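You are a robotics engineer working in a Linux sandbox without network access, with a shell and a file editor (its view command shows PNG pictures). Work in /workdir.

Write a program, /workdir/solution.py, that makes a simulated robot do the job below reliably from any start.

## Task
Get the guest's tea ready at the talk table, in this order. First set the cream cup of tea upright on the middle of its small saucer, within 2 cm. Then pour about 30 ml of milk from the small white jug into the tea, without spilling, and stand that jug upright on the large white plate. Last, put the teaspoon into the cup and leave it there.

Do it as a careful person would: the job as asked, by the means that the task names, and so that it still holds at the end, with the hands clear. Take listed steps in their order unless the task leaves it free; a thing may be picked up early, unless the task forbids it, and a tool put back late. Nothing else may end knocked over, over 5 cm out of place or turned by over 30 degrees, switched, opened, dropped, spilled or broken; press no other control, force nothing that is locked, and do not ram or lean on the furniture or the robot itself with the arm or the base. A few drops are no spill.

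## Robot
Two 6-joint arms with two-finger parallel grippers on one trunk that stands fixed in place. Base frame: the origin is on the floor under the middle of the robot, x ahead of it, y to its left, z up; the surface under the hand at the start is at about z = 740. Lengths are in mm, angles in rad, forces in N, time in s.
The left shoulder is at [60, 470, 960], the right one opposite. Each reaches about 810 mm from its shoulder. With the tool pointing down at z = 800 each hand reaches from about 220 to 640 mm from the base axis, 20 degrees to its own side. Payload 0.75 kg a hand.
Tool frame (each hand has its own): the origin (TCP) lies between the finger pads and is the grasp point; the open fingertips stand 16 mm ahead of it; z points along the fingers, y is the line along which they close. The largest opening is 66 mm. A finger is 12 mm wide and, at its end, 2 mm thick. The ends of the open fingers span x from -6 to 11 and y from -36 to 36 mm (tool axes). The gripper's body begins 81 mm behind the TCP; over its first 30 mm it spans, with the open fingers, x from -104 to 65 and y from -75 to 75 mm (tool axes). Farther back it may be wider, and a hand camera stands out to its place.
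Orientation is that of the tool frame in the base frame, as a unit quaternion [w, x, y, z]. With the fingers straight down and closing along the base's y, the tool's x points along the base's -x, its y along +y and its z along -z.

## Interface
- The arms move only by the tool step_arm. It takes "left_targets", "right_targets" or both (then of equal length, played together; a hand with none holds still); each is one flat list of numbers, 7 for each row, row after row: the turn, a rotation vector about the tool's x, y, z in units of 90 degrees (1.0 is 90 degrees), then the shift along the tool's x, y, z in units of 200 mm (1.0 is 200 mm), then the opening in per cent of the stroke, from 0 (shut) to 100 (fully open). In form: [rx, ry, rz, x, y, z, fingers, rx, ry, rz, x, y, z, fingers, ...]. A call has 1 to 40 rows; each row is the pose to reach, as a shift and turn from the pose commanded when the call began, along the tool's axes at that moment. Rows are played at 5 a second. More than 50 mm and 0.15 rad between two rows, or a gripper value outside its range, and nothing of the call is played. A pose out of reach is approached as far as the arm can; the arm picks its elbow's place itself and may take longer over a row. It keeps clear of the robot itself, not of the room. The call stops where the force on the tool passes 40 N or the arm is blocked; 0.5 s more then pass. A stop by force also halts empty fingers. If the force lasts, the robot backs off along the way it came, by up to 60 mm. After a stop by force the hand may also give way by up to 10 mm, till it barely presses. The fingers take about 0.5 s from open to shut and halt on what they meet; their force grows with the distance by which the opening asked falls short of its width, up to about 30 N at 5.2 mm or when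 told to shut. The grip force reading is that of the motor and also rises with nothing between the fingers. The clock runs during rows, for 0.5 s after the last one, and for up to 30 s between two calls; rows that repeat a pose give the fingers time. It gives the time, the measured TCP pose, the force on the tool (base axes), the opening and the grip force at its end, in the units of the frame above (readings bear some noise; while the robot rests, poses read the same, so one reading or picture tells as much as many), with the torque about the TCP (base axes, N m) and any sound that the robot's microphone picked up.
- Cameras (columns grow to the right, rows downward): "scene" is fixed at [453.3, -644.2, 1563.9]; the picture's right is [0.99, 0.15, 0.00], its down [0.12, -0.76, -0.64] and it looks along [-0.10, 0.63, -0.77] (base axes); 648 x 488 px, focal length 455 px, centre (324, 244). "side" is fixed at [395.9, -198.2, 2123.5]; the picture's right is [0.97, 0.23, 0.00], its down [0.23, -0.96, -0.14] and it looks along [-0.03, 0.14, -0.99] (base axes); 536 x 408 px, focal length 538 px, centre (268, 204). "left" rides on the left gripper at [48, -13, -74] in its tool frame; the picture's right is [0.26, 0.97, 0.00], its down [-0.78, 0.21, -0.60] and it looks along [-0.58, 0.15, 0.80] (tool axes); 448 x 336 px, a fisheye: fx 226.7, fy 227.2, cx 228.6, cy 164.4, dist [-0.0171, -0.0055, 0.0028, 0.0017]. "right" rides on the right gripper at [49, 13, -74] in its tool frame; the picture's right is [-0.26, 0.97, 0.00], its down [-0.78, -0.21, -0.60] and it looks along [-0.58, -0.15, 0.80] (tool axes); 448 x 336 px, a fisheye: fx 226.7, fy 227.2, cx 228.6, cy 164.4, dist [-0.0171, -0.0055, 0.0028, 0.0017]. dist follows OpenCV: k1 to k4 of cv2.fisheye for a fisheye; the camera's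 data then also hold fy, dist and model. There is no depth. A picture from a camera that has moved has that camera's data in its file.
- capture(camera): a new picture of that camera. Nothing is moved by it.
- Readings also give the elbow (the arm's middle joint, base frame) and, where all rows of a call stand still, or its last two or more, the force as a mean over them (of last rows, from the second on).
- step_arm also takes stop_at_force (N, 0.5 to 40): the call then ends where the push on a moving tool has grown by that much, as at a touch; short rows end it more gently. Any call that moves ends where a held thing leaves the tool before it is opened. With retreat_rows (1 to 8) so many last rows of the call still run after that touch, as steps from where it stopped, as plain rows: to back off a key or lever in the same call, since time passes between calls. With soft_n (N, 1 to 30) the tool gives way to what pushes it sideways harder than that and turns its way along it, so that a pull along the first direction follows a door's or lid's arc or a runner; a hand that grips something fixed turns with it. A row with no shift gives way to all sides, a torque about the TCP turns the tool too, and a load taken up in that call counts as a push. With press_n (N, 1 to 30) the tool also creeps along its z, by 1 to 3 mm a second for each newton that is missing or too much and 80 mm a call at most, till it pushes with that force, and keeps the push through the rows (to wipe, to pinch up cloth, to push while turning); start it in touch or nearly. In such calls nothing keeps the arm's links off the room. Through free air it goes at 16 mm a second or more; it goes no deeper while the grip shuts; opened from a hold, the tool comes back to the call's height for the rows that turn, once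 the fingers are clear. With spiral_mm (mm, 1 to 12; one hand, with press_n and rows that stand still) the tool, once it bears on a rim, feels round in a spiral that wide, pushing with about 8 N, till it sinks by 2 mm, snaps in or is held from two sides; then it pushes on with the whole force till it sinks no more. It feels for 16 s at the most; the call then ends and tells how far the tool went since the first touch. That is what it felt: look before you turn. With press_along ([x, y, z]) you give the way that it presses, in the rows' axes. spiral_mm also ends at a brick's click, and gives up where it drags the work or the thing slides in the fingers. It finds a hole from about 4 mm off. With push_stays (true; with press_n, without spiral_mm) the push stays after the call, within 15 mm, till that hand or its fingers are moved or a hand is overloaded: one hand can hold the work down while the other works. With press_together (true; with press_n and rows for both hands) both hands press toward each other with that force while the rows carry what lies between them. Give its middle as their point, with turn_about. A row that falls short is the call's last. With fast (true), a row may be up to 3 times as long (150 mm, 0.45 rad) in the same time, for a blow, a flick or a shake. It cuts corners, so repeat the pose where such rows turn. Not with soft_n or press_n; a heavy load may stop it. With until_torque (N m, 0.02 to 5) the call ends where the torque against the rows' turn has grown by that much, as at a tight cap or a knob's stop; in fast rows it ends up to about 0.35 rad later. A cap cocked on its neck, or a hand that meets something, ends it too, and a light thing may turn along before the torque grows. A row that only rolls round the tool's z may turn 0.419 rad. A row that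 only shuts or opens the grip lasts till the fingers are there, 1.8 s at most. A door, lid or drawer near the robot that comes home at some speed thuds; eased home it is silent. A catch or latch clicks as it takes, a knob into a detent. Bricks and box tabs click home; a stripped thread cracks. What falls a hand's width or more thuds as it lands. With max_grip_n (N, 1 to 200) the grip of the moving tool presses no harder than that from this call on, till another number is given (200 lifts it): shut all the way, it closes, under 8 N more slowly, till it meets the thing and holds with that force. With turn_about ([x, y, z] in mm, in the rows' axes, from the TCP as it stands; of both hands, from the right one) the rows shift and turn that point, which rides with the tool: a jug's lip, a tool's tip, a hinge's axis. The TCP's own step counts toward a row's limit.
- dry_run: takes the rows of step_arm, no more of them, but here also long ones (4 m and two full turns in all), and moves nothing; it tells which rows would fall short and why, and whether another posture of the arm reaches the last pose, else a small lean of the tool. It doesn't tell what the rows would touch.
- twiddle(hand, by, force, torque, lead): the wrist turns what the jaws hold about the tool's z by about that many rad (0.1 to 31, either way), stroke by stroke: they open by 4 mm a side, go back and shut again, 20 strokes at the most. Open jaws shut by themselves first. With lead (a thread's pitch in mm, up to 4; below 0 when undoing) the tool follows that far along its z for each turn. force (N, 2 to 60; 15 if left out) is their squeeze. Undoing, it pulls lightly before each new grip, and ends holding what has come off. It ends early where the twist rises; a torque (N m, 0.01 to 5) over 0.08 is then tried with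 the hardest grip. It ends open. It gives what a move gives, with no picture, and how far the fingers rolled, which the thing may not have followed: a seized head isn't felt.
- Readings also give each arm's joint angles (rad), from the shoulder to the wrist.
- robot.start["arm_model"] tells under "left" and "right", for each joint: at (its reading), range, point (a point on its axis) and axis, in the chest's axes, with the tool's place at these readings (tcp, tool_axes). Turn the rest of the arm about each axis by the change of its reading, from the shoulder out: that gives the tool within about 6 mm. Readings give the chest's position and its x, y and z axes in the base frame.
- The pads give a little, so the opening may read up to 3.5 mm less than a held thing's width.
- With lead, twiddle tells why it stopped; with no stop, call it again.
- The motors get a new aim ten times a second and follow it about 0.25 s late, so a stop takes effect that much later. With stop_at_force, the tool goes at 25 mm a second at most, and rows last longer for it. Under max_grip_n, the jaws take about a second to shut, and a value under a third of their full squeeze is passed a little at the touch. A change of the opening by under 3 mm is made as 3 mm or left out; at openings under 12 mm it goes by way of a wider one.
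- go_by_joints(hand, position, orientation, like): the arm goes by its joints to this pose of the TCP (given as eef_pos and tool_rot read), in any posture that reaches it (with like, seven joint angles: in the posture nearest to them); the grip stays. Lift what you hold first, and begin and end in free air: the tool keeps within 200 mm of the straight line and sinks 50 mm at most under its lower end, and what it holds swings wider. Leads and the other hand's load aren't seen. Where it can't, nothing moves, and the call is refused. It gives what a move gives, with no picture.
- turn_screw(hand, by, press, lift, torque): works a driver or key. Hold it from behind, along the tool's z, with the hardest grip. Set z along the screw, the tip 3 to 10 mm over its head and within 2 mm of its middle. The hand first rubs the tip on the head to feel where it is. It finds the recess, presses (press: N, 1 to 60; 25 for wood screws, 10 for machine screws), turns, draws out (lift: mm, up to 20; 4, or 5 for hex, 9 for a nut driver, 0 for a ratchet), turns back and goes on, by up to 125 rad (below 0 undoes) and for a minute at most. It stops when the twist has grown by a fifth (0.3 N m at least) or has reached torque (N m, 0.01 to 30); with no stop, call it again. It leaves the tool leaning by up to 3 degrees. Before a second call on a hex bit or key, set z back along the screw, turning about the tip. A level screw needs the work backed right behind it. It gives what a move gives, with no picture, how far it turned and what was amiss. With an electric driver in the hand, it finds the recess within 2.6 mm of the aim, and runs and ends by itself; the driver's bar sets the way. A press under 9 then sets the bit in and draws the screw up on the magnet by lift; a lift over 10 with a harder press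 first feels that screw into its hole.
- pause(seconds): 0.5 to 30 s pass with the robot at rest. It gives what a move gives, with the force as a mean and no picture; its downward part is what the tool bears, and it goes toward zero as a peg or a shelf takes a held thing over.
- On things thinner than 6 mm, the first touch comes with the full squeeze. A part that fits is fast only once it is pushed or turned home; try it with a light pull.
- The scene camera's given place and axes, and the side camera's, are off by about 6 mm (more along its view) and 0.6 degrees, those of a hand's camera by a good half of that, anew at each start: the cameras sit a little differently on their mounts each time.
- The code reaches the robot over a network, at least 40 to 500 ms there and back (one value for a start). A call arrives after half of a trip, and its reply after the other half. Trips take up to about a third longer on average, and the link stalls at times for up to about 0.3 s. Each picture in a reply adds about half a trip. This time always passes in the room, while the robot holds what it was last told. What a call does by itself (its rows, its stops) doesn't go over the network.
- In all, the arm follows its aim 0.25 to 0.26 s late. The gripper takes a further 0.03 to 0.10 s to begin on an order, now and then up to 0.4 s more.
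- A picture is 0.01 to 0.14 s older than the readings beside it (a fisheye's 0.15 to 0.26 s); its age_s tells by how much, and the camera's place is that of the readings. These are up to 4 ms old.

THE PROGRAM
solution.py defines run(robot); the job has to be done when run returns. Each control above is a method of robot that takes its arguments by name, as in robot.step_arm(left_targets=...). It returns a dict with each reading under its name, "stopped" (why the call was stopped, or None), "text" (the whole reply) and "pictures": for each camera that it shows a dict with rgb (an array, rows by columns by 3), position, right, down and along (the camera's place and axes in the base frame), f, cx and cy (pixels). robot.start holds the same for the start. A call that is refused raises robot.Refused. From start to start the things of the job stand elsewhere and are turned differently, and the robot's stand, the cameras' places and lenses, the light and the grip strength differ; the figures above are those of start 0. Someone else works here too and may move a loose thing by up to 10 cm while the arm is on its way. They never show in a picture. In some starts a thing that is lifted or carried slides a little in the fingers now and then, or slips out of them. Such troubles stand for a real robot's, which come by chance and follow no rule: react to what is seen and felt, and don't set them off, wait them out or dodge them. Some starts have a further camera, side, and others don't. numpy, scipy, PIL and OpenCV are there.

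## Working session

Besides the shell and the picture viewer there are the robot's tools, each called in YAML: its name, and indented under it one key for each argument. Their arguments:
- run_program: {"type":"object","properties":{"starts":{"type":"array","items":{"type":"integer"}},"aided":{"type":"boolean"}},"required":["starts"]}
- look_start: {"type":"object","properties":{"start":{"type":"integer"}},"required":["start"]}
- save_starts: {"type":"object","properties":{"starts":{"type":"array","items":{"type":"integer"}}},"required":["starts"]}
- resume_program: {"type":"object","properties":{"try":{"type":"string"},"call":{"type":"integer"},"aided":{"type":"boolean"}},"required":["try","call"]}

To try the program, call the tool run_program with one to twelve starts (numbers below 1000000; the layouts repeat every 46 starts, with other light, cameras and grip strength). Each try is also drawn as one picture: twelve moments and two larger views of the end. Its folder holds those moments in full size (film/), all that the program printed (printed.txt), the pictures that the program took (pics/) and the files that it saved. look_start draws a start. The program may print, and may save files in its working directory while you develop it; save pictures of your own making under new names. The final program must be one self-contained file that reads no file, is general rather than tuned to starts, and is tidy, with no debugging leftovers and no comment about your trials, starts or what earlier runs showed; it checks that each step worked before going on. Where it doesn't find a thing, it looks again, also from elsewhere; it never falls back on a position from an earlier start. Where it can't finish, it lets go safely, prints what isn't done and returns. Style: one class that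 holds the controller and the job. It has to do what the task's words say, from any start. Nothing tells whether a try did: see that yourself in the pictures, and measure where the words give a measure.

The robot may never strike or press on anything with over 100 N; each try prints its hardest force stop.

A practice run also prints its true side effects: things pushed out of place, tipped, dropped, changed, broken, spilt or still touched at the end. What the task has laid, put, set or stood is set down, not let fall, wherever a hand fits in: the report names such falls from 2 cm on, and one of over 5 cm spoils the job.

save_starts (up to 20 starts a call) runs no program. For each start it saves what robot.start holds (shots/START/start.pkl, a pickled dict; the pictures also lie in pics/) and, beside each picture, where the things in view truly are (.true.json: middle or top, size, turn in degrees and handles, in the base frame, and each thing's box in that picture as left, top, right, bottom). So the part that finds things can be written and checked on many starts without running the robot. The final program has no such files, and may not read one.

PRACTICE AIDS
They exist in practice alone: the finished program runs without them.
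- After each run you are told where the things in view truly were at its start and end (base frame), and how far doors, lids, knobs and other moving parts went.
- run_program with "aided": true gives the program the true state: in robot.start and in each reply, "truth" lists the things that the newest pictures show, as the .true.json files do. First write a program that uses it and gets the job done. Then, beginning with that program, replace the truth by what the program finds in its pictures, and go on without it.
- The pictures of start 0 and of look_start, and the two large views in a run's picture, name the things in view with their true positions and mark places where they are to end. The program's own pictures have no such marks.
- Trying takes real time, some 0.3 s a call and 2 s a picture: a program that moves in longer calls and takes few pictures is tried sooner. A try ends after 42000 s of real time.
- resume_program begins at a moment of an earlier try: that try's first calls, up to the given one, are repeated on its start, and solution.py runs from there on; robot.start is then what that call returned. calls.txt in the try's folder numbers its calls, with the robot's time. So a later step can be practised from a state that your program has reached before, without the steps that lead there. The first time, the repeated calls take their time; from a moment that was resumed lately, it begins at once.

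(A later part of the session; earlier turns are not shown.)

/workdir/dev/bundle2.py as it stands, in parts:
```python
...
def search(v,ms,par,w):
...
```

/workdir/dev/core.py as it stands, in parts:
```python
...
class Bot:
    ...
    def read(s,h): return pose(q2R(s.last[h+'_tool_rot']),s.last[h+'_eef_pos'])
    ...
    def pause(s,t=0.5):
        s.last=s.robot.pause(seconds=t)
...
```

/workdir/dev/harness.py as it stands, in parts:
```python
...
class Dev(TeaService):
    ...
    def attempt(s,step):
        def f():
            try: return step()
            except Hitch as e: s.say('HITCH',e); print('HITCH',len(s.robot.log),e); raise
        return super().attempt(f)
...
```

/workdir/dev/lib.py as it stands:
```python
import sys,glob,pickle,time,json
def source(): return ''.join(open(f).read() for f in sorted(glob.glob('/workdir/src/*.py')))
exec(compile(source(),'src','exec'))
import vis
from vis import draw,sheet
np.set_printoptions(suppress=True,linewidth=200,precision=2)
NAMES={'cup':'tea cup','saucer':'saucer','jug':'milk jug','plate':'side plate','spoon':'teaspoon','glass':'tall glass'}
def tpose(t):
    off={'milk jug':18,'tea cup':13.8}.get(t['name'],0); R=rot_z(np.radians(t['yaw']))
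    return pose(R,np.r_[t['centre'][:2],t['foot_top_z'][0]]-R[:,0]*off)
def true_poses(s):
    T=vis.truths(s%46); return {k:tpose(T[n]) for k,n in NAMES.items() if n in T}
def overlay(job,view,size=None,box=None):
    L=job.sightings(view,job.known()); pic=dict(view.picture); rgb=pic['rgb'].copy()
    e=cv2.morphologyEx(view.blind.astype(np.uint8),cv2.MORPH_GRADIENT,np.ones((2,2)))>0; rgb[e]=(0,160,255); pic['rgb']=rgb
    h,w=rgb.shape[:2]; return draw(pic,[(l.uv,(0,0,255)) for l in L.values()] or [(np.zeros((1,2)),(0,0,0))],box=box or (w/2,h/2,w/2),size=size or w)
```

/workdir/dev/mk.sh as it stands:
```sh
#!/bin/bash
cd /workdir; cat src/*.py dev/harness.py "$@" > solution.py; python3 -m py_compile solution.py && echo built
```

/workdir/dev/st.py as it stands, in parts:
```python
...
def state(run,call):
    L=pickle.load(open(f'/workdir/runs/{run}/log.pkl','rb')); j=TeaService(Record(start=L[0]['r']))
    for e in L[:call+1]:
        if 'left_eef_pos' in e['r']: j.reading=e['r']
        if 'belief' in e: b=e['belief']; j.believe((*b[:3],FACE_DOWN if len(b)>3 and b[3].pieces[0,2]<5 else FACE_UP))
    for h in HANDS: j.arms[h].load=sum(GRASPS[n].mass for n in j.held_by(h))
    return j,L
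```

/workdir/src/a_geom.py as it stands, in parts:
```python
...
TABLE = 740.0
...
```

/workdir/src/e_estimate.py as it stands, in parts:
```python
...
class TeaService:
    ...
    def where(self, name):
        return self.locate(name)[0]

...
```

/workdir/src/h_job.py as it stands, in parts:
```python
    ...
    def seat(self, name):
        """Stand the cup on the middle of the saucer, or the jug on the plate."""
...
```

View /workdir/runs/038_start112/film.png

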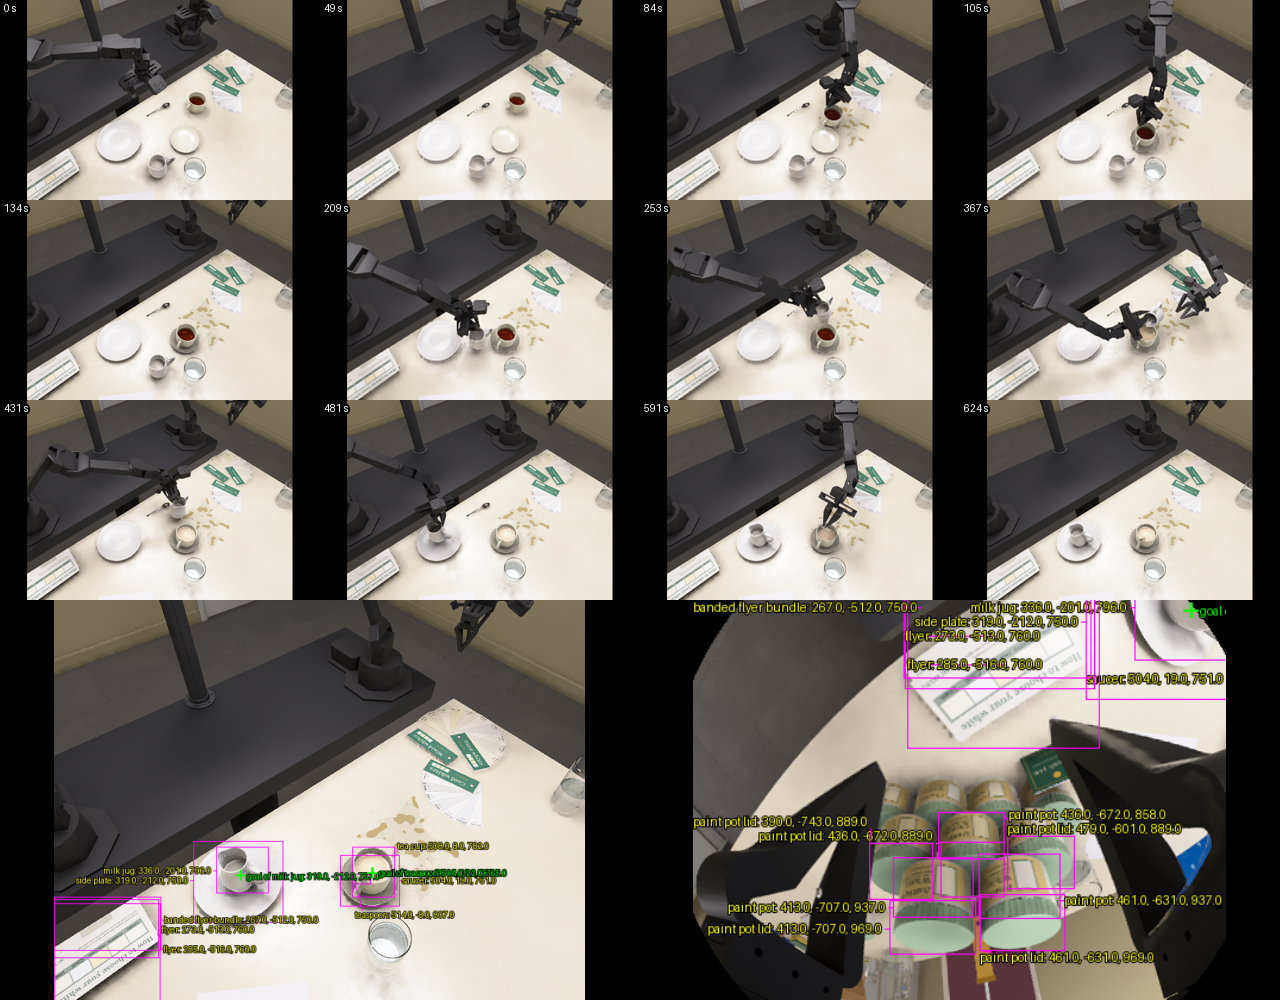

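```bash
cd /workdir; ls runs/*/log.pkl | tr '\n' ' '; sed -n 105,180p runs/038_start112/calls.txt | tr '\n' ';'
```

```text
runs/003_start0/log.pkl runs/004_start0/log.pkl runs/005_start1/log.pkl runs/005_start20/log.pkl runs/005_start5/log.pkl runs/006_start1/log.pkl runs/007_start0/log.pkl runs/008_start0/log.pkl runs/009_start32/log.pkl runs/010_start0/log.pkl runs/011_start0/log.pkl runs/012_start14/log.pkl runs/012_start29/log.pkl runs/013_start0/log.pkl runs/013_start3/log.pkl runs/014_start4/log.pkl runs/017_start4/log.pkl runs/017_start7/log.pkl runs/019_start7/log.pkl runs/020_start4/log.pkl runs/021_start1/log.pkl runs/021_start20/log.pkl runs/022_start16/log.pkl runs/023_start16/log.pkl runs/024_start0/log.pkl runs/025_start0/log.pkl runs/026_start14/log.pkl runs/026_start2/log.pkl runs/026_start3/log.pkl runs/027_start5/log.pkl runs/028_start13/log.pkl runs/036_start94/log.pkl runs/037_start106/log.pkl 105 234.0 s capture;106 235.4 s pause;107 235.5 s capture;108 245.1 s step_arm;109 252.9 s step_arm;110 260.8 s step_arm;111 261.8 s step_arm;112 262.9 s pause;113 263.0 s capture;114 271.9 s step_arm;115 278.4 s step_arm;116 280.5 s pause;117 280.6 s capture;118 286.2 s step_arm;119 291.4 s step_arm;120 292.4 s step_arm;121 295.0 s pause;122 299.2 s step_arm;123 300.2 s step_arm;124 301.3 s pause;125 301.4 s capture;126 304.8 s pause;127 304.9 s capture;128 311.4 s step_arm;129 312.4 s step_arm;130 315.0 s pause;131 318.8 s step_arm;132 319.8 s step_arm;133 320.9 s pause;134 321.1 s capture;135 324.4 s pause;136 324.5 s capture;137 330.2 s step_arm;138 331.2 s step_arm;139 333.8 s pause;140 337.0 s step_arm;141 338.0 s step_arm;142 339.1 s pause;143 339.2 s capture;144 342.5 s pause;145 342.6 s capture;146 347.2 s step_arm;147 348.3 s step_arm;148 350.9 s pause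;149 354.1 s step_arm;150 355.1 s step_arm;151 356.2 s pause;152 356.3 s capture;153 359.4 s pause;154 359.5 s capture;155 363.2 s step_arm;156 364.2 s step_arm;157 366.8 s pause;158 370.1 s step_arm;159 371.1 s step_arm;160 372.2 s pause;161 372.3 s capture;162 375.4 s pause;163 375.5 s capture;164 381.8 s step_arm;165 387.8 s step_arm;166 388.9 s step_arm;167 395.5 s step_arm;168 401.9 s step_arm;169 408.7 s step_arm;170 415.6 s step_arm;171 422.4 s step_arm;172 424.6 s step_arm;173 426.6 s step_arm;174 427.6 s step_arm;175 428.7 s pause;176 428.8 s capture;177 431.1 s pause;178 431.2 s capture;179 434.8 s step_arm;180 437.0 s step_arm;
```

```bash
cd /workdir; sed -n 1,56p runs/038_start112/calls.txt | tr '\n' ';'; echo; awk '$1>=4 && $1<=56' runs/038_start112/trace.txt | cut -c1-150; for d in runs/03[0-8]_*; do grep -m1 'check_hold.*| cup' $d/trace.txt | awk -v n=${d#runs/} '{printf "%s:%s ", n, $(NF-1)}'; done | sed 's/start//g'; cat dev/x8.py dev/st.py
```

```text
1 34.1 s step_arm;2 40.9 s step_arm;3 42.0 s pause;4 42.1 s capture;5 48.6 s step_arm;6 54.0 s step_arm;7 55.1 s pause;8 55.2 s capture;9 57.1 s step_arm;10 59.8 s step_arm;11 60.9 s pause;12 61.0 s capture;13 66.0 s step_arm;14 67.1 s pause;15 67.2 s capture;16 69.0 s step_arm;17 71.6 s step_arm;18 72.6 s step_arm;19 73.7 s pause;20 73.8 s capture;21 76.1 s pause;22 76.2 s capture;23 77.6 s pause;24 77.7 s capture;25 83.7 s step_arm;26 84.7 s step_arm;27 85.8 s pause;28 85.9 s capture;29 88.2 s pause;30 88.3 s capture;31 89.7 s pause;32 89.8 s capture;33 94.2 s step_arm;34 95.2 s step_arm;35 96.3 s pause;36 96.4 s capture;37 98.6 s pause;38 98.7 s capture;39 100.2 s pause;40 100.3 s capture;41 103.2 s step_arm;42 104.6 s step_arm;43 106.0 s step_arm;44 107.1 s step_arm;45 108.2 s pause;46 108.3 s capture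;47 111.7 s step_arm;48 112.8 s pause;49 112.9 s capture;50 115.6 s step_arm;51 119.0 s step_arm;52 120.4 s step_arm;53 121.5 s pause;54 121.6 s capture;55 127.3 s step_arm;56 132.6 s step_arm;
4 scene survey cup66 sau66 jug66 pla75 spo58 gla76 | cup [404.  180.7 776.5] y-90 t0.0 | d[ 1.   1.7 -0.5] y-90 t0 
4 PICK cup left sector-102 az-20 pitch60 xz-0.5 risk0
8 left confirm cup69 sau62 pla58 spo56 gla29 | cup [403.2 179.9 776.5] y-90 t0.0 | d[ 0.2  0.9 -0.5] y-90 t0 w66.0
12 left confirm cup65 sau24 pla73 spo58 gla34 | cup [403.  179.8 776.6] y-90 t0.0 | d[-0.   0.8 -0.4] y-90 t0 w32.0
15 left pick cup49 sau3 pla80 spo34 | cup [403.5 179.6 776.6] y-90 t0.0 | d[ 0.5  0.6 -0.4] y-90 t0 w32.0
20 left check_hold cup53 sau44 spo24 gla32 | cup [400.5 179.3 788. ] y-92 t9.8 | d[-1.5  1.3 -0. ] y-90 t10 w4.6
22 scene check_hold cup61 sau64 jug66 pla76 spo58 gla77 | cup [401.  179.2 787.8] y-91 t9.8 | d[-0.   1.2 -0.2] y-90 t9 
24 side check_hold cup40 sau21 jug56 pla88 spo68 gla62 | cup [400.5 179.4 787.2] y-91 t9.9 | d[-0.5  1.4  0.2] y-90 t9 
24 CARRY cup [505.3  22.5 770.9] risk0
28 left check_hold cup54 spo49 gla43 | cup [456.1  93.8 799.9] y-82 t5.5 | d[0.1 0.8 0.9] y-81 t5 w4.6
30 scene check_hold cup67 sau60 jug65 pla75 spo56 gla76 | cup [456.4  93.5 799.6] y-81 t5.5 | d[0.4 1.5 0.6] y-81 t5 
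32 side check_hold cup46 sau20 jug56 pla88 spo69 gla63 | cup [457.1  93.1 800.3] y-81 t5.4 | d[1.1 1.1 1.3] y-81 t5 
36 left check_hold cup50 sau11 pla76 spo31 gla35 | cup [508.1  10.6 805.1] y-75 t0.7 | d[1.1 1.6 1.1] y-74 t0 w4.6
38 scene check_hold cup71 sau50 jug67 pla77 spo52 gla77 | cup [508.6  10.2 805.2] y-74 t0.6 | d[1.6 1.2 0.2] y-74 t0 
40 side check_hold cup53 sau18 jug56 pla88 spo69 gla64 | cup [508.8  10.5 804.3] y-74 t0.6 | d[ 0.8  1.5 -0.7] y-74 t0 
46 left check_hold cup48 sau14 pla82 spo29 gla42 | cup [506.1   8.7 787.2] y-75 t0.8 | d[ 1.1  0.7 -0.8] y-75 t0 w4.6
49 left check_hold cup49 sau13 pla78 spo30 gla42 | cup [508.1   9.  781.4] y-75 t0.7 | d[ 1.1  1.  -0.6] y-75 t0 w4.5
54 left set_down cup58 sau7 jug58 pla74 spo39 gla34 | cup [508.7   9.1 781.7] y-75 t0.2 | d[ 0.7  1.1 -0.3] y-75 t0 w65.5
030_11:t4 030_13:t5 030_15:t1 030_2:t2 030_5:t4 030_7:t5 031_63:t1 031_64:t3 031_65:t3 031_67:t1 031_68:t3 031_7:t4 032_69:t4 032_70:t5 032_71:t4 032_73:t1 032_74:t5 032_75:t5 033_72:t1 033_76:t2 033_77:t1 033_78:t5 033_79:t3 033_81:t4 034_104:t1 034_64:t3 034_72:t2 034_81:t4 034_93:t6 034_96:t5 035_100:t2 035_94:t4 035_95:t3 035_97:t3 035_98:t1 035_99:t5 037_101:t2 037_102:t4 037_103:t1 037_105:t1 037_106:t3 037_107:t6 038_106:t4 038_108:t1 038_109:t1 038_110:t3 038_111:t4 038_112:t10 
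RESUME='019_start4',202
def experiment(j):
    j.focus='jug'; hand=j.holder('jug'); watcher=other_than(hand); S=j.steps_of(POURING,hand); J=j.where('jug')
    k=int(round(pour_tilt(J)/(5*DEG))); steps=min(S,key=lambda s: norm(twist_between(s[k],J)*spread(1/DEG**2,1))+norm(s[0,:2,3]-[425,-58.5]))
    e=j.old[187]; first=list(e['r']['pictures'].values())[0]; seen_from=inverse(e['poses']['cup'])@e['eye']; j.shapes['cup']=cup_shape(); j.tea_before=44.35
    def measure(after):
        j.views.clear(); j.doubt_grip('jug',.3,.2); v=j.look(watcher,after); j.tea_level(v,seen_from@inverse(stated_pose(first))@stated_pose(v.picture))
    for aim in (56.9,59.5):
        j.tilt_jug(steps,aim*DEG,6)
        for i in range(8): measure(0.5 if i<5 else 2)
    j.tilt_jug(steps,50*DEG,6)
    for i in range(4): measure(0.5)
    j.tilt_jug(steps,DRY_TILT,12)
    for i in range(2): measure(1.5)
from lib import *
def state(run,call):
    L=pickle.load(open(f'/workdir/runs/{run}/log.pkl','rb')); j=TeaService(Record(start=L[0]['r']))
    for e in L[:call+1]:
        if 'left_eef_pos' in e['r']: j.reading=e['r']
        if 'belief' in e: b=e['belief']; j.believe((*b[:3],FACE_DOWN if len(b)>3 and b[3].pieces[0,2]<5 else FACE_UP))
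    for h in HANDS: j.arms[h].load=sum(GRASPS[n].mass for n in j.held_by(h))
    return j,L
```

```bash
cd /workdir; cat > dev/peek.py <<'E'
import cv2, numpy as np
def run(robot):
    def tell(r): print([(t['name'],t['centre'],t['tilt'],t['yaw']) for t in r.get('truth') or [] if t['name'] in('tea cup','milk jug')])
    print({k:v for k,v in robot.start.items() if k.startswith('left') or k=='time_s'})
    robot.pause(seconds=0.5)
    for c in ('left','scene'):
        r=robot.capture(camera=c); tell(r); cv2.imwrite(f'my_{c}.png',r['pictures'][c]['rgb'][...,::-1])
E
cp dev/peek.py solution.py
```

```text
(no output)
```

resume_program:
  try: "038_start112"
  call: 16
  aided: true

```text
start 112: the program ran to its end; ended at 70 s after 3 calls; force stops 0; side effects: cup is still touched; picture: runs/039_start112/film.png
truly, at the start (base frame, mm): tea cup middle [403.0, 179.0, 777.0], turned -90.0 degrees; saucer middle [504.0, 19.0, 751.0], turned 76.0 degrees; milk jug middle [538.0, -143.0, 790.0], turned 76.0 degrees; side plate middle [319.0, -212.0, 750.0], turned 85.0 degrees; teaspoon middle [296.0, 33.0, 747.0], turned 83.0 degrees; tall glass middle [646.0, -86.0, 815.0], turned -90.0 degrees
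truly, at the end (base frame, mm): tea cup middle [402.0, 177.0, 777.0], turned -92.0 degrees; saucer middle [504.0, 19.0, 751.0], turned 76.0 degrees; milk jug middle [538.0, -143.0, 790.0], turned 76.0 degrees; side plate middle [319.0, -212.0, 750.0], turned 85.0 degrees; teaspoon middle [296.0, 33.0, 747.0], turned 83.0 degrees; mist colour leaf middle [450.0, 378.0, 742.0], turned to 0.0 degrees (shut 0.0, open 360.0); dove colour leaf middle [436.0, 388.0, 742.0], turned to 0.0 degrees (shut 0.0, open 360.0); salt colour leaf middle [466.0, 373.0, 742.0], turned to 0.0 degrees (shut 0.0, open 360.0); paper colour leaf middle [425.0, 401.0, 743.0], turned to 0.0 degrees (shut 0.0, open 360.0); cloud colour leaf middle [484.0, 372.0, 741.0], turned to 0.0 degrees (shut 0.0, open 360.0); paint pot lid middle [413.0, -707.0, 969.0], turned -110.0 degrees; paint pot lid middle [461.0, -631.0, 969.0], turned -96.0 degrees; cool whites fan deck cover middle [417.0, 418.0, 743.0], turned to 0.0 degrees (shut 0.0, open 360.0); frost colour leaf middle [500.0, 376.0, 741.0], turned to -0.0 degrees (shut 0.0, open 360.0); paint pot middle [413.0, -707.0, 937.0], turned -110.0 degrees; paint pot middle [461.0, -631.0, 937.0], turned -96.0 degrees
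truly, parts that move: ivory colour leaf turns from 0 (shut) to 360 (open) degrees: -0 at the start, -0 to -0 on the way, -0 at the end; oat milk colour leaf turns from 0 (shut) to 360 (open) degrees: -0 at the start, -0 to -0 on the way, -0 at the end; linen colour leaf turns from 0 (shut) to 360 (open) degrees: -0 at the start, -0 to -0 on the way, -0 at the end; butter colour leaf turns from 0 (shut) to 360 (open) degrees: -0 at the start, -0 to -0 on the way, -0 at the end; almond colour leaf turns from 0 (shut) to 360 (open) degrees: -0 at the start, -0 to -0 on the way, -0 at the end; mixed whites fan deck cover turns from 0 (shut) to 360 (open) degrees: 0 at the start, 0 to 0 on the way, 0 at the end; salt colour leaf turns from 0 (shut) to 360 (open) degrees: 0 at the start, 0 to 0 on the way, 0 at the end; shell colour leaf turns from 0 (shut) to 360 (open) degrees: -0 at the start, -0 to -0 on the way, -0 at the end
{'time_s': 69.0, 'left_eef_pos': [359.8, 206.0, 805.7], 'left_tool_rot': [0.142, 0.809, 0.536, -0.196], 'left_contact_force': [-4.4, 3.8, 6.2], 'left_mean force': [-0.6, 1.92, 6.68], 'left_ft_torque': [-0.25, -0.41, 0.27], 'left_grip_width': 5.3, 'left_finger_force': 28.1, 'left_joint angles': [0.487, 0.429, 0.0, 1.993, 0.716, 0.789, -2.018], 'left_elbow': [218.2, 386.0, 1208.1], "left joints allow a turn about the tool's z of": [1.047, -5.061]}
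[('tea cup', [402.0, 177.0, 777.0], 0, -92.0), ('milk jug', [538.0, -143.0, 790.0], 0, 76.0)]
[('tea cup', [402.0, 177.0, 777.0], 0, -92.0), ('milk jug', [538.0, -143.0, 790.0], 0, 76.0)]
```

resume_program:
  try: "038_start112"
  call: 24
  aided: true

```text
start 112: the program ran to its end; ended at 79 s after 3 calls; force stops 0; side effects: cup is still touched; picture: runs/040_start112/film.png
truly, at the start (base frame, mm): tea cup middle [403.0, 179.0, 777.0], turned -90.0 degrees; saucer middle [504.0, 19.0, 751.0], turned 76.0 degrees; milk jug middle [538.0, -143.0, 790.0], turned 76.0 degrees; side plate middle [319.0, -212.0, 750.0], turned 85.0 degrees; teaspoon middle [296.0, 33.0, 747.0], turned 83.0 degrees; tall glass middle [646.0, -86.0, 815.0], turned -90.0 degrees
truly, at the end (base frame, mm): tea cup middle [403.0, 177.0, 797.0], turned -92.0 degrees; saucer middle [504.0, 19.0, 751.0], turned 76.0 degrees; milk jug middle [538.0, -143.0, 790.0], turned 76.0 degrees; side plate middle [319.0, -212.0, 750.0], turned 85.0 degrees; teaspoon middle [296.0, 33.0, 747.0], turned 83.0 degrees; mist colour leaf middle [450.0, 378.0, 742.0], turned to 0.0 degrees (shut 0.0, open 360.0); dove colour leaf middle [436.0, 388.0, 742.0], turned to 0.0 degrees (shut 0.0, open 360.0); salt colour leaf middle [466.0, 373.0, 742.0], turned to 0.0 degrees (shut 0.0, open 360.0); paint pot lid middle [413.0, -707.0, 969.0], turned -110.0 degrees; paper colour leaf middle [425.0, 401.0, 743.0], turned to 0.0 degrees (shut 0.0, open 360.0); cloud colour leaf middle [484.0, 372.0, 741.0], turned to 0.0 degrees (shut 0.0, open 360.0); paint pot lid middle [461.0, -631.0, 969.0], turned -96.0 degrees; frost colour leaf middle [500.0, 376.0, 741.0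], turned to -0.0 degrees (shut 0.0, open 360.0); cool whites fan deck cover middle [417.0, 418.0, 743.0], turned to 0.0 degrees (shut 0.0, open 360.0); paint pot middle [413.0, -707.0, 937.0], turned -110.0 degrees; paint pot middle [461.0, -631.0, 937.0], turned -96.0 degrees
truly, parts that move: mist colour leaf turns from 0 (shut) to 360 (open) degrees: 0 at the start, 0 to 0 on the way, 0 at the end; dove colour leaf turns from 0 (shut) to 360 (open) degrees: 0 at the start, 0 to 0 on the way, 0 at the end; salt colour leaf turns from 0 (shut) to 360 (open) degrees: 0 at the start, 0 to 0 on the way, 0 at the end; paper colour leaf turns from 0 (shut) to 360 (open) degrees: 0 at the start, 0 to 0 on the way, 0 at the end; cloud colour leaf turns from 0 (shut) to 360 (open) degrees: 0 at the start, 0 to 0 on the way, 0 at the end; cool whites fan deck cover turns from 0 (shut) to 360 (open) degrees: 0 at the start, 0 to 0 on the way, 0 at the end; frost colour leaf turns from 0 (shut) to 360 (open) degrees: -0 at the start, -0 to -0 on the way, -0 at the end
{'time_s': 77.7, 'left_eef_pos': [362.4, 205.7, 828.2], 'left_tool_rot': [0.145, 0.812, 0.532, -0.193], 'left_contact_force': [0.5, -0.3, -4.3], 'left_ft_torque': [0.18, 0.08, -0.04], 'left_grip_width': 5.1, 'left_finger_force': 27.6, 'left_joint angles': [0.485, 0.377, 0.0, 1.981, 0.677, 0.834, -1.974], 'left_elbow': [206.9, 393.3, 1217.0]}
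[('tea cup', [403.0, 177.0, 797.0], 4, -92.0), ('milk jug', [538.0, -143.0, 790.0], 0, 76.0)]
[('tea cup', [403.0, 177.0, 797.0], 4, -92.0), ('milk jug', [538.0, -143.0, 790.0], 0, 76.0)]
```

```bash
cd /workdir; python3 -c "
import cv2,numpy as np
im=cv2.imread('runs/038_start112/film.png')
o=[cv2.resize(im[y+60:y+180,x+140:x+260],None,fx=4,fy=4,interpolation=cv2.INTER_CUBIC) for x,y in ((640,0),(960,0),(0,200))]
b=cv2.resize(im[770:930,310:470],(480,480),interpolation=cv2.INTER_CUBIC)
cv2.imwrite('dev/v.png',np.vstack([np.hstack(o[:2]),np.hstack([o[2],b])]))"
```

```text
(no output)
```

View /workdir/dev/v.png

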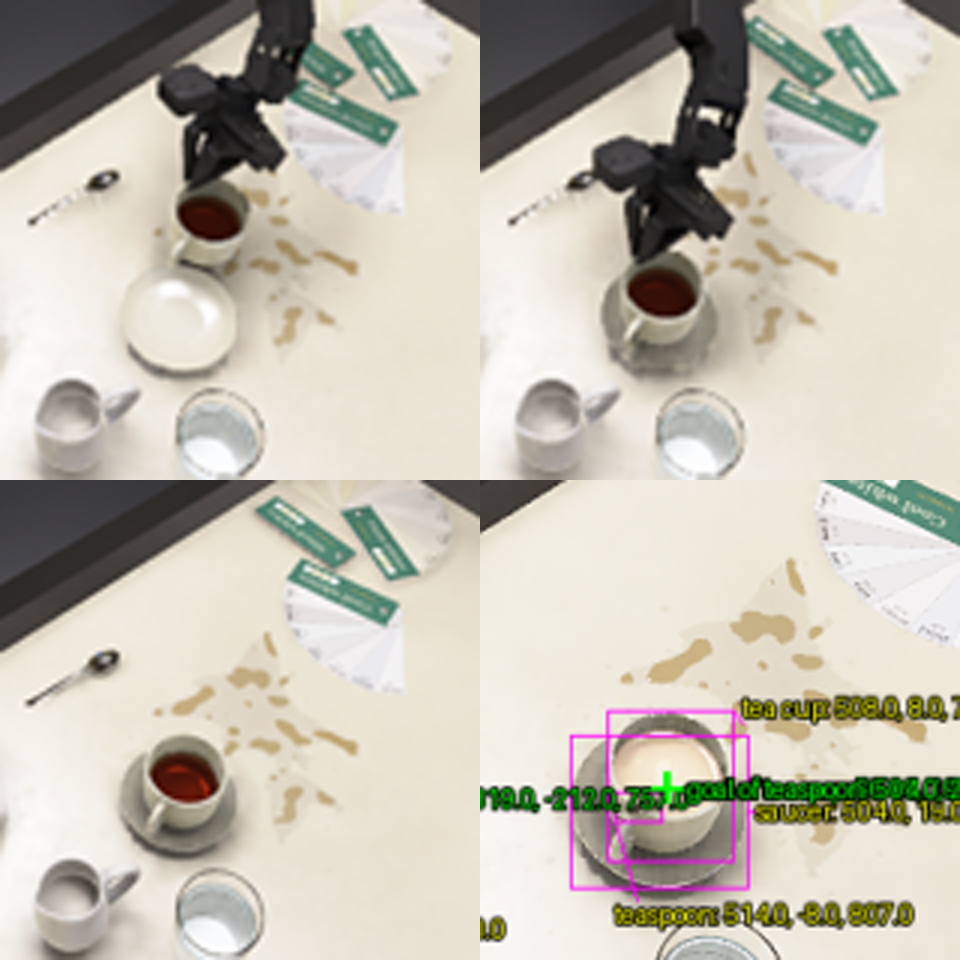

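```bash
cd /workdir; export OMP_NUM_THREADS=1; cat > dev/x13.py <<'E'
def experiment(j):
    j.attempt(j.survey); j.attempt(lambda: j.seat('cup'))
E
dev/mk.sh dev/x13.py
```

```text
built
```

run_program:
  starts: [112]
  aided: true

```text
start 112: the program ran to its end; ended at 134 s after 69 calls; force stops 0; side effects: none; picture: runs/041_start112/film.png
truly, at the start (base frame, mm): tea cup middle [403.0, 179.0, 777.0], turned -90.0 degrees; saucer middle [504.0, 19.0, 751.0], turned 76.0 degrees; milk jug middle [538.0, -143.0, 790.0], turned 76.0 degrees; side plate middle [319.0, -212.0, 750.0], turned 85.0 degrees; teaspoon middle [296.0, 33.0, 747.0], turned 83.0 degrees; tall glass middle [646.0, -86.0, 815.0], turned -90.0 degrees
truly, at the end (base frame, mm): tea cup middle [515.0, 14.0, 782.0], turned -29.0 degrees; saucer middle [504.0, 19.0, 751.0], turned 76.0 degrees; milk jug middle [538.0, -143.0, 790.0], turned 76.0 degrees; side plate middle [319.0, -212.0, 750.0], turned 85.0 degrees; teaspoon middle [296.0, 33.0, 747.0], turned 83.0 degrees; paint pot lid middle [413.0, -707.0, 969.0], turned -110.0 degrees; paint pot lid middle [461.0, -631.0, 969.0], turned -96.0 degrees; paint pot middle [413.0, -707.0, 937.0], turned -110.0 degrees; paint pot middle [461.0, -631.0, 937.0], turned -96.0 degrees; paint pot lid middle [436.0, -672.0, 889.0], turned -109.0 degrees; paint pot lid middle [390.0, -743.0, 889.0], turned -98.0 degrees; paint pot lid middle [479.0, -601.0, 889.0], turned -92.0 degrees; flyer middle [273.0, -513.0, 760.0], its own corners [[222.0, -407.0, 760.0], [219.0, -617.0, 760.0], [324.0, -619.0, 760.0], [327.0, -409.0, 760.0]], 100% lying open; flyer middle [285.0, -516.0, 760.0], its own corners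 [[230.0, -412.0, 760.0], [235.0, -622.0, 760.0], [340.0, -620.0, 760.0], [335.0, -410.0, 760.0]], 100% lying open; paint pot middle [436.0, -672.0, 858.0], turned -109.0 degrees; banded flyer bundle middle [267.0, -512.0, 750.0], turned -90.0 degrees
truly, parts that move: ivory colour leaf turns from 0 (shut) to 360 (open) degrees: -0 at the start, -0 to -0 on the way, -0 at the end; oat milk colour leaf turns from 0 (shut) to 360 (open) degrees: -0 at the start, -0 to -0 on the way, -0 at the end; linen colour leaf turns from 0 (shut) to 360 (open) degrees: -0 at the start, -0 to -0 on the way, -0 at the end; butter colour leaf turns from 0 (shut) to 360 (open) degrees: -0 at the start, -0 to -0 on the way, -0 at the end; almond colour leaf turns from 0 (shut) to 360 (open) degrees: -0 at the start, -0 to -0 on the way, -0 at the end; mixed whites fan deck cover turns from 0 (shut) to 360 (open) degrees: 0 at the start, 0 to 0 on the way, 0 at the end; salt colour leaf turns from 0 (shut) to 360 (open) degrees: 0 at the start, 0 to 0 on the way, 0 at the end; shell colour leaf turns from 0 (shut) to 360 (open) degrees: -0 at the start, -0 to -0 on the way, -0 at the end
poured 0.0 real 146s cpu 27s
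```

```bash
cd /workdir; awk '$1>=4' runs/041_start112/trace.txt | grep -v ' side '| cut -c1-150; sed -n 1,30p runs/041_start112/calls.txt | tr '\n' ';'; cat dev/g2.py; cat dev/j1.py
```

```text
4 scene survey cup66 sau65 jug66 pla76 spo58 gla75 | cup [403.8 180.9 776.5] y-90 t0.0 | d[ 0.8  1.9 -0.5] y-90 t0 
4 PICK cup left sector-132 az-50 pitch60 xz-0.5 risk0
8 left confirm cup67 sau48 jug57 pla54 spo58 | cup [402.8 180.  776.5] y-90 t0.0 | d[-0.2  1.  -0.5] y-90 t0 w66.0
13 left confirm cup64 sau44 jug51 | cup [402.9 179.9 776.6] y-90 t0.0 | d[-0.1  0.9 -0.4] y-90 t0 w32.0
20 left pick cup51 sau25 jug48 | cup [403.4 179.6 776.6] y-90 t0.0 | d[ 0.4  0.6 -0.4] y-90 t0 w32.0
25 left check_hold cup55 sau39 jug50 | cup [407.1 181.  799. ] y-89 t2.6 | d[0.1 1.  1. ] y-88 t3 w3.9
27 scene check_hold cup68 sau65 jug67 pla76 spo58 gla76 | cup [407.6 180.9 798.9] y-89 t2.5 | d[0.6 0.9 0.9] y-88 t3 
29 CARRY cup [503.4  21.  770.9] risk0
33 left check_hold cup57 spo48 gla47 | cup [453.7 111.3 794.5] y-63 t2.3 | d[0.7 1.3 1.5] y-63 t2 w3.9
35 scene check_hold cup68 sau64 jug66 pla77 spo56 gla76 | cup [454.  110.2 794.7] y-63 t2.2 | d[1.  0.2 1.7] y-63 t2 
41 left check_hold cup60 pla74 spo41 gla24 | cup [488.2  57.9 802.7] y-44 t1.4 | d[1.2 1.9 1.7] y-45 t1 w3.9
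43 scene check_hold cup71 sau58 jug66 pla76 spo56 gla77 | cup [488.1  57.4 802.3] y-44 t1.4 | d[1.1 1.4 1.3] y-45 t1 
49 left check_hold cup56 sau10 pla69 | cup [515.3  13.8 806.4] y-30 t1.8 | d[1.3 0.8 1.4] y-30 t2 w3.7
51 scene check_hold cup72 sau49 jug66 pla76 spo49 gla77 | cup [515.7  13.3 806.9] y-30 t1.7 | d[0.7 1.3 1.9] y-30 t2 
57 left check_hold cup57 sau23 pla68 | cup [515.1  14.9 788.6] y-30 t0.3 | d[1.1 0.9 0.6] y-30 t0 w3.7
60 left check_hold cup57 sau28 pla74 | cup [515.2  15.1 782.3] y-29 t0.3 | d[1.2 1.1 0.3] y-29 t0 w3.7
65 left set_down cup68 sau11 jug60 pla82 gla47 | cup [515.7  15.  782. ] y-29 t0.1 | d[0.7 1.  0. ] y-29 t0 w65.7
69 scene confirm cup68 sau47 jug67 pla78 spo57 gla77 | cup [515.6  15.2 782.2] y-29 t0.1 | d[0.6 1.2 0.2] y-29 t0 
1 22.2 s step_arm;2 28.9 s step_arm;3 30.0 s pause;4 30.1 s capture;5 37.1 s step_arm;6 43.4 s step_arm;7 44.5 s pause;8 44.5 s capture;9 46.3 s step_arm;10 49.0 s step_arm;11 50.4 s step_arm;12 51.5 s pause;13 51.6 s capture;14 56.0 s step_arm;15 57.4 s step_arm;16 58.9 s step_arm;17 60.3 s step_arm;18 61.7 s step_arm;19 62.8 s pause;20 62.9 s capture;21 64.5 s step_arm;22 67.1 s step_arm;23 68.1 s step_arm;24 69.2 s pause;25 69.3 s capture;26 71.2 s pause;27 71.3 s capture;28 72.7 s pause;29 72.8 s capture;30 78.1 s step_arm;from lib import *
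# width history of every hold: prints only changes
for run in sys.argv[1:]:
  for d in sorted(glob.glob('/workdir/runs/'+run+'*')):
    try: L=pickle.load(open(d+'/log.pkl','rb'))
    except FileNotFoundError: continue
    print(d[14:]); state={h:None for h in HANDS}
    for i,e in enumerate(L):
        r=e['r']
        if 'left_grip_width' not in r or e['call']=='capture': continue
        for h in HANDS:
            rows=e['args'].get(h+'_targets'); w=r[h+'_grip_width']; z=r[h+'_eef_pos'][2]
            if rows and rows[-1]==0 and state[h] is None: state[h]=dict(w=w,z=z,t=r['time_s'],out=[f"{h[0]} #{i} w{w}"])
            elif rows and rows[-1]>0 and state[h]: print('   ',' '.join(state[h]['out']),f"end+{r['time_s']-state[h]['t']:.0f}s"); state[h]=None
            elif state[h]:
                s=state[h]
                if abs(w-s['w'])>0.45 or r.get('stopped'): s['out'].append(f"[+{r['time_s']-s['t']:.0f}s z{z-s['z']:.0f} w{w}{' STOP' if r.get('stopped') else ''}]"); s['w']=w
    for h in HANDS:
        if state[h]: print('   ',' '.join(state[h]['out'][:8]),'never let go')
from lib import *
# per grip of a vessel: plan, force, width, estimated vs true tilt, pivot in the hand
for run in sys.argv[1:]:
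  for d in sorted(glob.glob('/workdir/runs/'+run+'*')):
    try: L=pickle.load(open(d+'/log.pkl','rb'))
    except Exception: continue
    picks=[l.split() for l in open(d+'/trace.txt') if ' PICK ' in l]; ends=[int(p[0]) for p in picks[1:]]+[len(L)]
    for p,end in zip(picks,ends):
        n,h=p[2],p[3]
        if n=='spoon': continue
        out=[]; G0=None; last=None
        for i in range(int(p[0]),end):
            e=L[i]
            if 'time_s' in e['r']: r=e['r']
            if 'poses' not in e or h not in e['r']['pictures'] or n not in e['poses']: continue
            if e['tag']=='pick': G0=inverse(e['poses'][h])@e['poses'][n]; m=e['match'].get(n,0); t=[t for t in r['truth'] if t['name']==NAMES[n]]; out.append(f"m{m*100:.0f}t{t[0]['tilt'] if t else '?'}")
            if e['tag']=='check_hold' and G0 is not None:
                t=[t for t in r['truth'] if t['name']==NAMES[n]]; G=inverse(e['poses'][h])@e['poses'][n]; w=twist_between(G0,G)[:3]/DEG; F=r[h+'_finger_force']
                if not t: continue
                s=f"{r[h+'_grip_width']:.1f}/y{w[1]:.0f}/e{tilt_of(e['poses'][n])/DEG-t[0]['tilt']:.0f}"
                if last is None or abs(w[1]-last[0])>2 or abs(tilt_of(e['poses'][n])/DEG-t[0]['tilt']-last[1])>2.5: out.append(s); last=w[1],tilt_of(e['poses'][n])/DEG-t[0]['tilt']
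        print(d[14:].replace('_start','_'),n,p[4][6:],p[5],p[6][5:],p[7],f'F{F:.0f}',' '.join(out))
```

```bash
cd /workdir; cat > dev/s1.py <<'E'
import re,glob,sys
# per pick of a vessel: grasp, true tilt / z / width at first check, and hitch
for f in sorted(glob.glob('/workdir/runs/0[34]*/trace.txt')):
    L=open(f).read().split('\n')
    for i,l in enumerate(L):
        m=re.match(r'(\d+) PICK (cup|jug) (\w+) (.*)',l)
        if not m: continue
        for k in L[i+1:i+12]:
            if 'HITCH' in k: print(f.split('/')[-2].replace('start',''),m[2],m[4],'HITCH',k[-90:-40]); break
            if 'check_hold' in k:
                g=re.search(r'\[([^\]]*)\] y\S+ t\S+ \| d\[([^\]]*)\] y\S+ t(\S+) w(\S+)',k)
                if not g: break
                z=float(g[1].split()[2])-float(g[2].split()[2])-(777 if m[2]=='cup' else 790)
                if z<15 or int(g[3])>6: print(f.split('/')[-2].replace('start',''),m[2],m[4],f'rise{z:.0f} t{g[3]} w{g[4]}','CARRY' if any('CARRY' in x for x in L[L.index(k):L.index(k)+5]) else 'down')
                break
E
python3 dev/s1.py
```

```text
030_11 jug sector67 az-10 pitch50 xz-0.6 risk66 rise16 t7 w5.0 CARRY
030_11 jug sector67 az-10 pitch50 xz-0.6 risk58 rise17 t8 w5.0 CARRY
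030_15 cup sector-139 az140 pitch50 xz-0.6 risk61 rise12 t6 w5.4 down
030_15 cup sector131 az50 pitch50 xz-0.6 risk60 rise14 t3 w4.7 CARRY
030_15 cup sector100 az20 pitch45 xz-0.7 risk35 rise14 t4 w5.2 CARRY
030_7 cup sector-110 az170 pitch45 xz-0.7 risk39 rise11 t5 w5.8 CARRY
031_68 jug sector-77 az0 pitch50 xz-0.6 risk0 HITCH w 8 (right hand): the held thing left the tool; th
032_70 jug sector48 az-30 pitch55 xz-0.6 risk8 rise13 t4 w5.1 CARRY
032_75 jug sector-56 az30 pitch80 xz-0.2 risk0 HITCH w 9 (right hand): the held thing left the tool; th
033_72 jug sector28 az-50 pitch55 xz-0.6 risk19 rise5 t7 w2.8 down
033_77 jug sector-117 az165 pitch55 xz-0.6 risk7 rise20 t7 w5.3 CARRY
034_93 cup sector112 az30 pitch60 xz-0.5 risk0 rise1 t6 w2.9 down
034_96 cup sector-158 az120 pitch60 xz-0.5 risk0 rise10 t5 w5.1 CARRY
035_100 jug sector-51 az-130 pitch60 xz-0.5 risk6 rise14 t4 w5.2 CARRY
035_94 jug sector93 az170 pitch50 xz-0.6 risk5 rise17 t8 w5.0 CARRY
035_99 jug sector91 az170 pitch60 xz-0.5 risk87 rise14 t5 w4.9 CARRY
037_105 jug sector-28 az50 pitch55 xz-0.6 risk18 rise13 t2 w6.1 CARRY
037_107 jug sector27 az-50 pitch50 xz-0.6 risk46 rise4 t7 w2.7 down
038_111 jug sector109 az-165 pitch80 xz-0.2 risk0 rise14 t2 w4.3 CARRY
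038_112 cup sector-102 az-20 pitch60 xz-0.5 risk0 rise11 t10 w4.6 CARRY
038_112 jug sector38 az-40 pitch55 xz-0.6 risk25 rise14 t6 w5.5 CARRY
```

```bash
cd /workdir/dev; export OMP_NUM_THREADS=1; cat > /tmp/a.py <<'E'
import sys; sys.path.insert(0,'/workdir/dev')
from st import *
j,L=state('041_start112',29); P=L[0]['r']['pictures']['scene']; eye=j.where('scene camera')
for x,y in [(628,678),(680,660),(765,625),(795,575),(815,632),(810,665),(765,663),(920,735),(865,715),(820,830),(790,720)]:
    u=(310+(x-480)/3-54)/0.8194; v=(770+(y-480)/3-600)/0.8197
    d=eye[:3,:3]@[(u-P['cx'])/P['f'],(v-P['cy'])/P['f'],1]; p=eye[:3,3]+d*(TABLE-eye[2,3])/d[2]; print(p[:2].round(), (p[:2]-[403,193]).round())
E
python3 /tmp/a.py
```

```text
[403.  87.] [  -0. -106.]
[417. 133.] [ 14. -60.]
[437. 215.] [34. 22.]
[416. 275.] [13. 82.]
[469. 243.] [66. 50.]
[489. 214.] [86. 21.]
[464. 186.] [61. -7.]
[590. 232.] [187.  39.]
[550. 212.] [147.  19.]
[595. 108.] [192. -85.]
[515. 161.] [112. -32.]
```

```bash
cd /workdir; for s in 111 109; do grep -E 'PICK|CARRY|RELAY|HITCH|FORGET|VANTAGE|SOUND|FOUND' runs/038_start$s/trace.txt | awk '$1>0' | cut -c1-140; echo; done
```

```text
11 PICK cup left sector-123 az150 pitch80 xz-0.2 risk0
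34 CARRY cup [484.2 147.2 770.9] risk0
56 FOUND ['scene'] [0.75] saucer [519.7 139.8 749.9] y-2 t0.0 | d[ 7.7 -0.2 -1.1] y-177 t0
58 PICK cup left sector67 az-20 pitch80 xz-0.2 risk0
82 CARRY cup [516.8 140.3 771. ] risk0
129 RELAY jug
129 PICK jug right sector108 az-170 pitch70 xz-0.3 risk0
153 RELAY jug
153 CARRY jug [420. -60. 760.] risk3
196 RELAY jug
196 PICK jug right sector109 az-165 pitch80 xz-0.2 risk0
220 RELAY jug
220 CARRY jug [380. -60. 760.] risk6
270 PICK jug left sector-52 az-130 pitch55 xz-0.6 risk3
296 CARRY jug [427.1 225.9 767.7] risk6
336 CARRY jug [426.9 226.1 767.7] risk4
437 RELAY jug
437 CARRY jug [340. 100. 760.] risk0
508 PICK jug right sector27 az-50 pitch50 xz-0.6 risk0
532 CARRY jug [ 296.2 -219.7  775.1] risk0
541 HITCH the right arm stopped: stopped in row 11 (right hand): the held thing left the tool; the commanded pose is now the measured one
548 PICK jug right sector84 az170 pitch80 xz-0.2 risk0
572 CARRY jug [ 296.2 -219.8  775.1] risk0
603 FOUND ['scene'] [0.56] spoon [299.8  98.8 747. ] y143 t0.0 | d[ 9.8 -6.2 -1. ] y142 t176
605 FOUND ['side'] [0.53] spoon [294.6 102.8 747. ] y146 t0.0 | d[ 4.6 -2.2 -1. ] y142 t176
605 PICK spoon left sector180 az-0 pitch80 xz0.2 risk15
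609 FOUND ['left'] [0.57] spoon [290.1 106.1 747. ] y143 t0.0 | d[ 0.1  1.1 -1. ] y142 t176
628 CARRY spoon [541.4 137.9 889.3] risk14

4 RELAY cup
4 PICK cup left sector92 az10 pitch60 xz-0.5 risk0
33 RELAY cup
33 CARRY cup [380. 100. 760.] risk0
65 PICK cup right sector-69 az-150 pitch50 xz-0.6 risk0
88 CARRY cup [521.6 -58.  771. ] risk0
122 RELAY jug
122 PICK jug right sector42 az-40 pitch70 xz-0.3 risk32
159 CARRY jug [413.7   6.4 767.7] risk10
278 CARRY jug [ 410.9 -265.6  775.1] risk1
320 PICK spoon right sector180 az180 pitch80 xz-0.2 risk18
344 CARRY spoon [521.7 -29.4 889.7] risk18
```

```bash
cd /workdir; awk '($1>=30 && $1<=62) || ($1>=526 && $1<=549)' runs/038_start111/trace.txt | cut -c1-150
```

```text
30 left check_hold cup52 sau52 | cup [320.8 209.  794.9] y-90 t2.8 | d[ 7.8 -1.  -0.1] y-91 t4 w3.8
32 scene check_hold cup60 sau74 jug70 pla85 spo81 gla77 | cup [321.4 208.2 795.2] y-90 t2.8 | d[ 8.4 -1.8  0.2] y-91 t4 
34 side check_hold cup55 sau76 jug66 pla84 spo62 gla71 | cup [321.3 208.5 795.2] y-90 t2.9 | d[ 8.3 -1.5  0.2] y-91 t4 
34 CARRY cup [484.2 147.2 770.9] risk0
38 left check_hold cup57 sau3 | cup [411.3 168.8 792.3] y-84 t3.8 | d[ 7.3 -0.2  0.3] y-84 t4 w3.1
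40 scene check_hold cup67 sau9 jug69 pla85 spo81 gla77 | cup [411.  168.2 792. ] y-84 t3.7 | d[ 7.  -0.8 -1. ] y-84 t4 
42 side check_hold cup52 sau15 jug66 pla85 spo63 gla71 | cup [411.6 167.8 792.6] y-84 t3.7 | d[ 7.6 -1.2 -0.4] y-84 t4 
47 left check_hold cup57 sau4 | cup [400.2 186.9 776.5] y-84 t0.5 | d[ 7.2 -0.1 -0.5] y-84 t1 w3.1
52 left set_down cup65 sau5 | cup [400.4 186.5 776.6] y-83 t0.2 | d[ 7.4 -0.5 -0.4] y-84 t0 w66.0
56 scene confirm cup70 sau10 jug69 pla85 spo80 gla77 | cup [400.  186.4 776.5] y-84 t0.1 | d[ 7.  -0.6 -0.5] y-84 t0 
56 FOUND ['scene'] [0.75] saucer [519.7 139.8 749.9] y-2 t0.0 | d[ 7.7 -0.2 -1.1] y-177 t0
58 side confirm cup62 sau76 jug67 pla85 spo63 gla71 | cup [400.1 186.3 776.6] y-84 t0.1 | d[ 7.1 -0.7 -0.4] y-84 t0 
58 PICK cup left sector67 az-20 pitch80 xz-0.2 risk0
62 left confirm cup63 sau53 jug72 pla70 spo54 | cup [400.  186.2 776.7] y-84 t0.2 | d[ 7.  -0.8 -0.3] y-84 t0 w66.0
528 right check_hold cup65 sau63 jug49 | jug [323.5 105.  808.4] y146 t0.9 | d[ 5.5 -1.  -0.6] y146 t1 w6.4
530 scene check_hold cup66 sau51 jug57 pla86 spo76 gla79 | jug [323.3 104.6 808.1] y146 t0.9 | d[ 5.3 -1.4  0.1] y146 t1 
532 side check_hold cup71 sau32 pla83 spo34 gla70 | jug [323.3 104.6 808.1] y146 t0.9 | d[ 5.3 -1.4  0.1] y146 t1 
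532 CARRY jug [ 296.2 -219.7  775.1] risk0
536 right check_hold cup69 sau61 jug51 spo80 | jug [311.3  14.1 821.7] y155 t0.4 | d[ 4.3 -0.9  0.7] y155 t1 w6.4
538 scene check_hold cup66 sau52 jug60 pla87 gla79 | jug [311.3  14.  821.7] y155 t0.4 | d[ 4.3 -1.   0.7] y155 t1 
540 side check_hold cup71 sau32 pla77 spo52 gla71 | jug [311.8  14.6 822.3] y155 t0.5 | d[ 4.8 -0.4  1.3] y155 t1 
541 STOP stopped in row 11 (right hand): the held thing left the tool; the commanded pose is now the measured one
541 HITCH the right arm stopped: stopped in row 11 (right hand): the held thing left the tool; the commanded pose is now the measured one
548 scene confirm cup67 sau52 jug67 pla87 spo5 gla79 | jug [299.6 -42.2 789.7] y164 t0.4 | d[ 4.6 -1.2 -0.3] y163 t0 
548 PICK jug right sector84 az170 pitch80 xz-0.2 risk0
```

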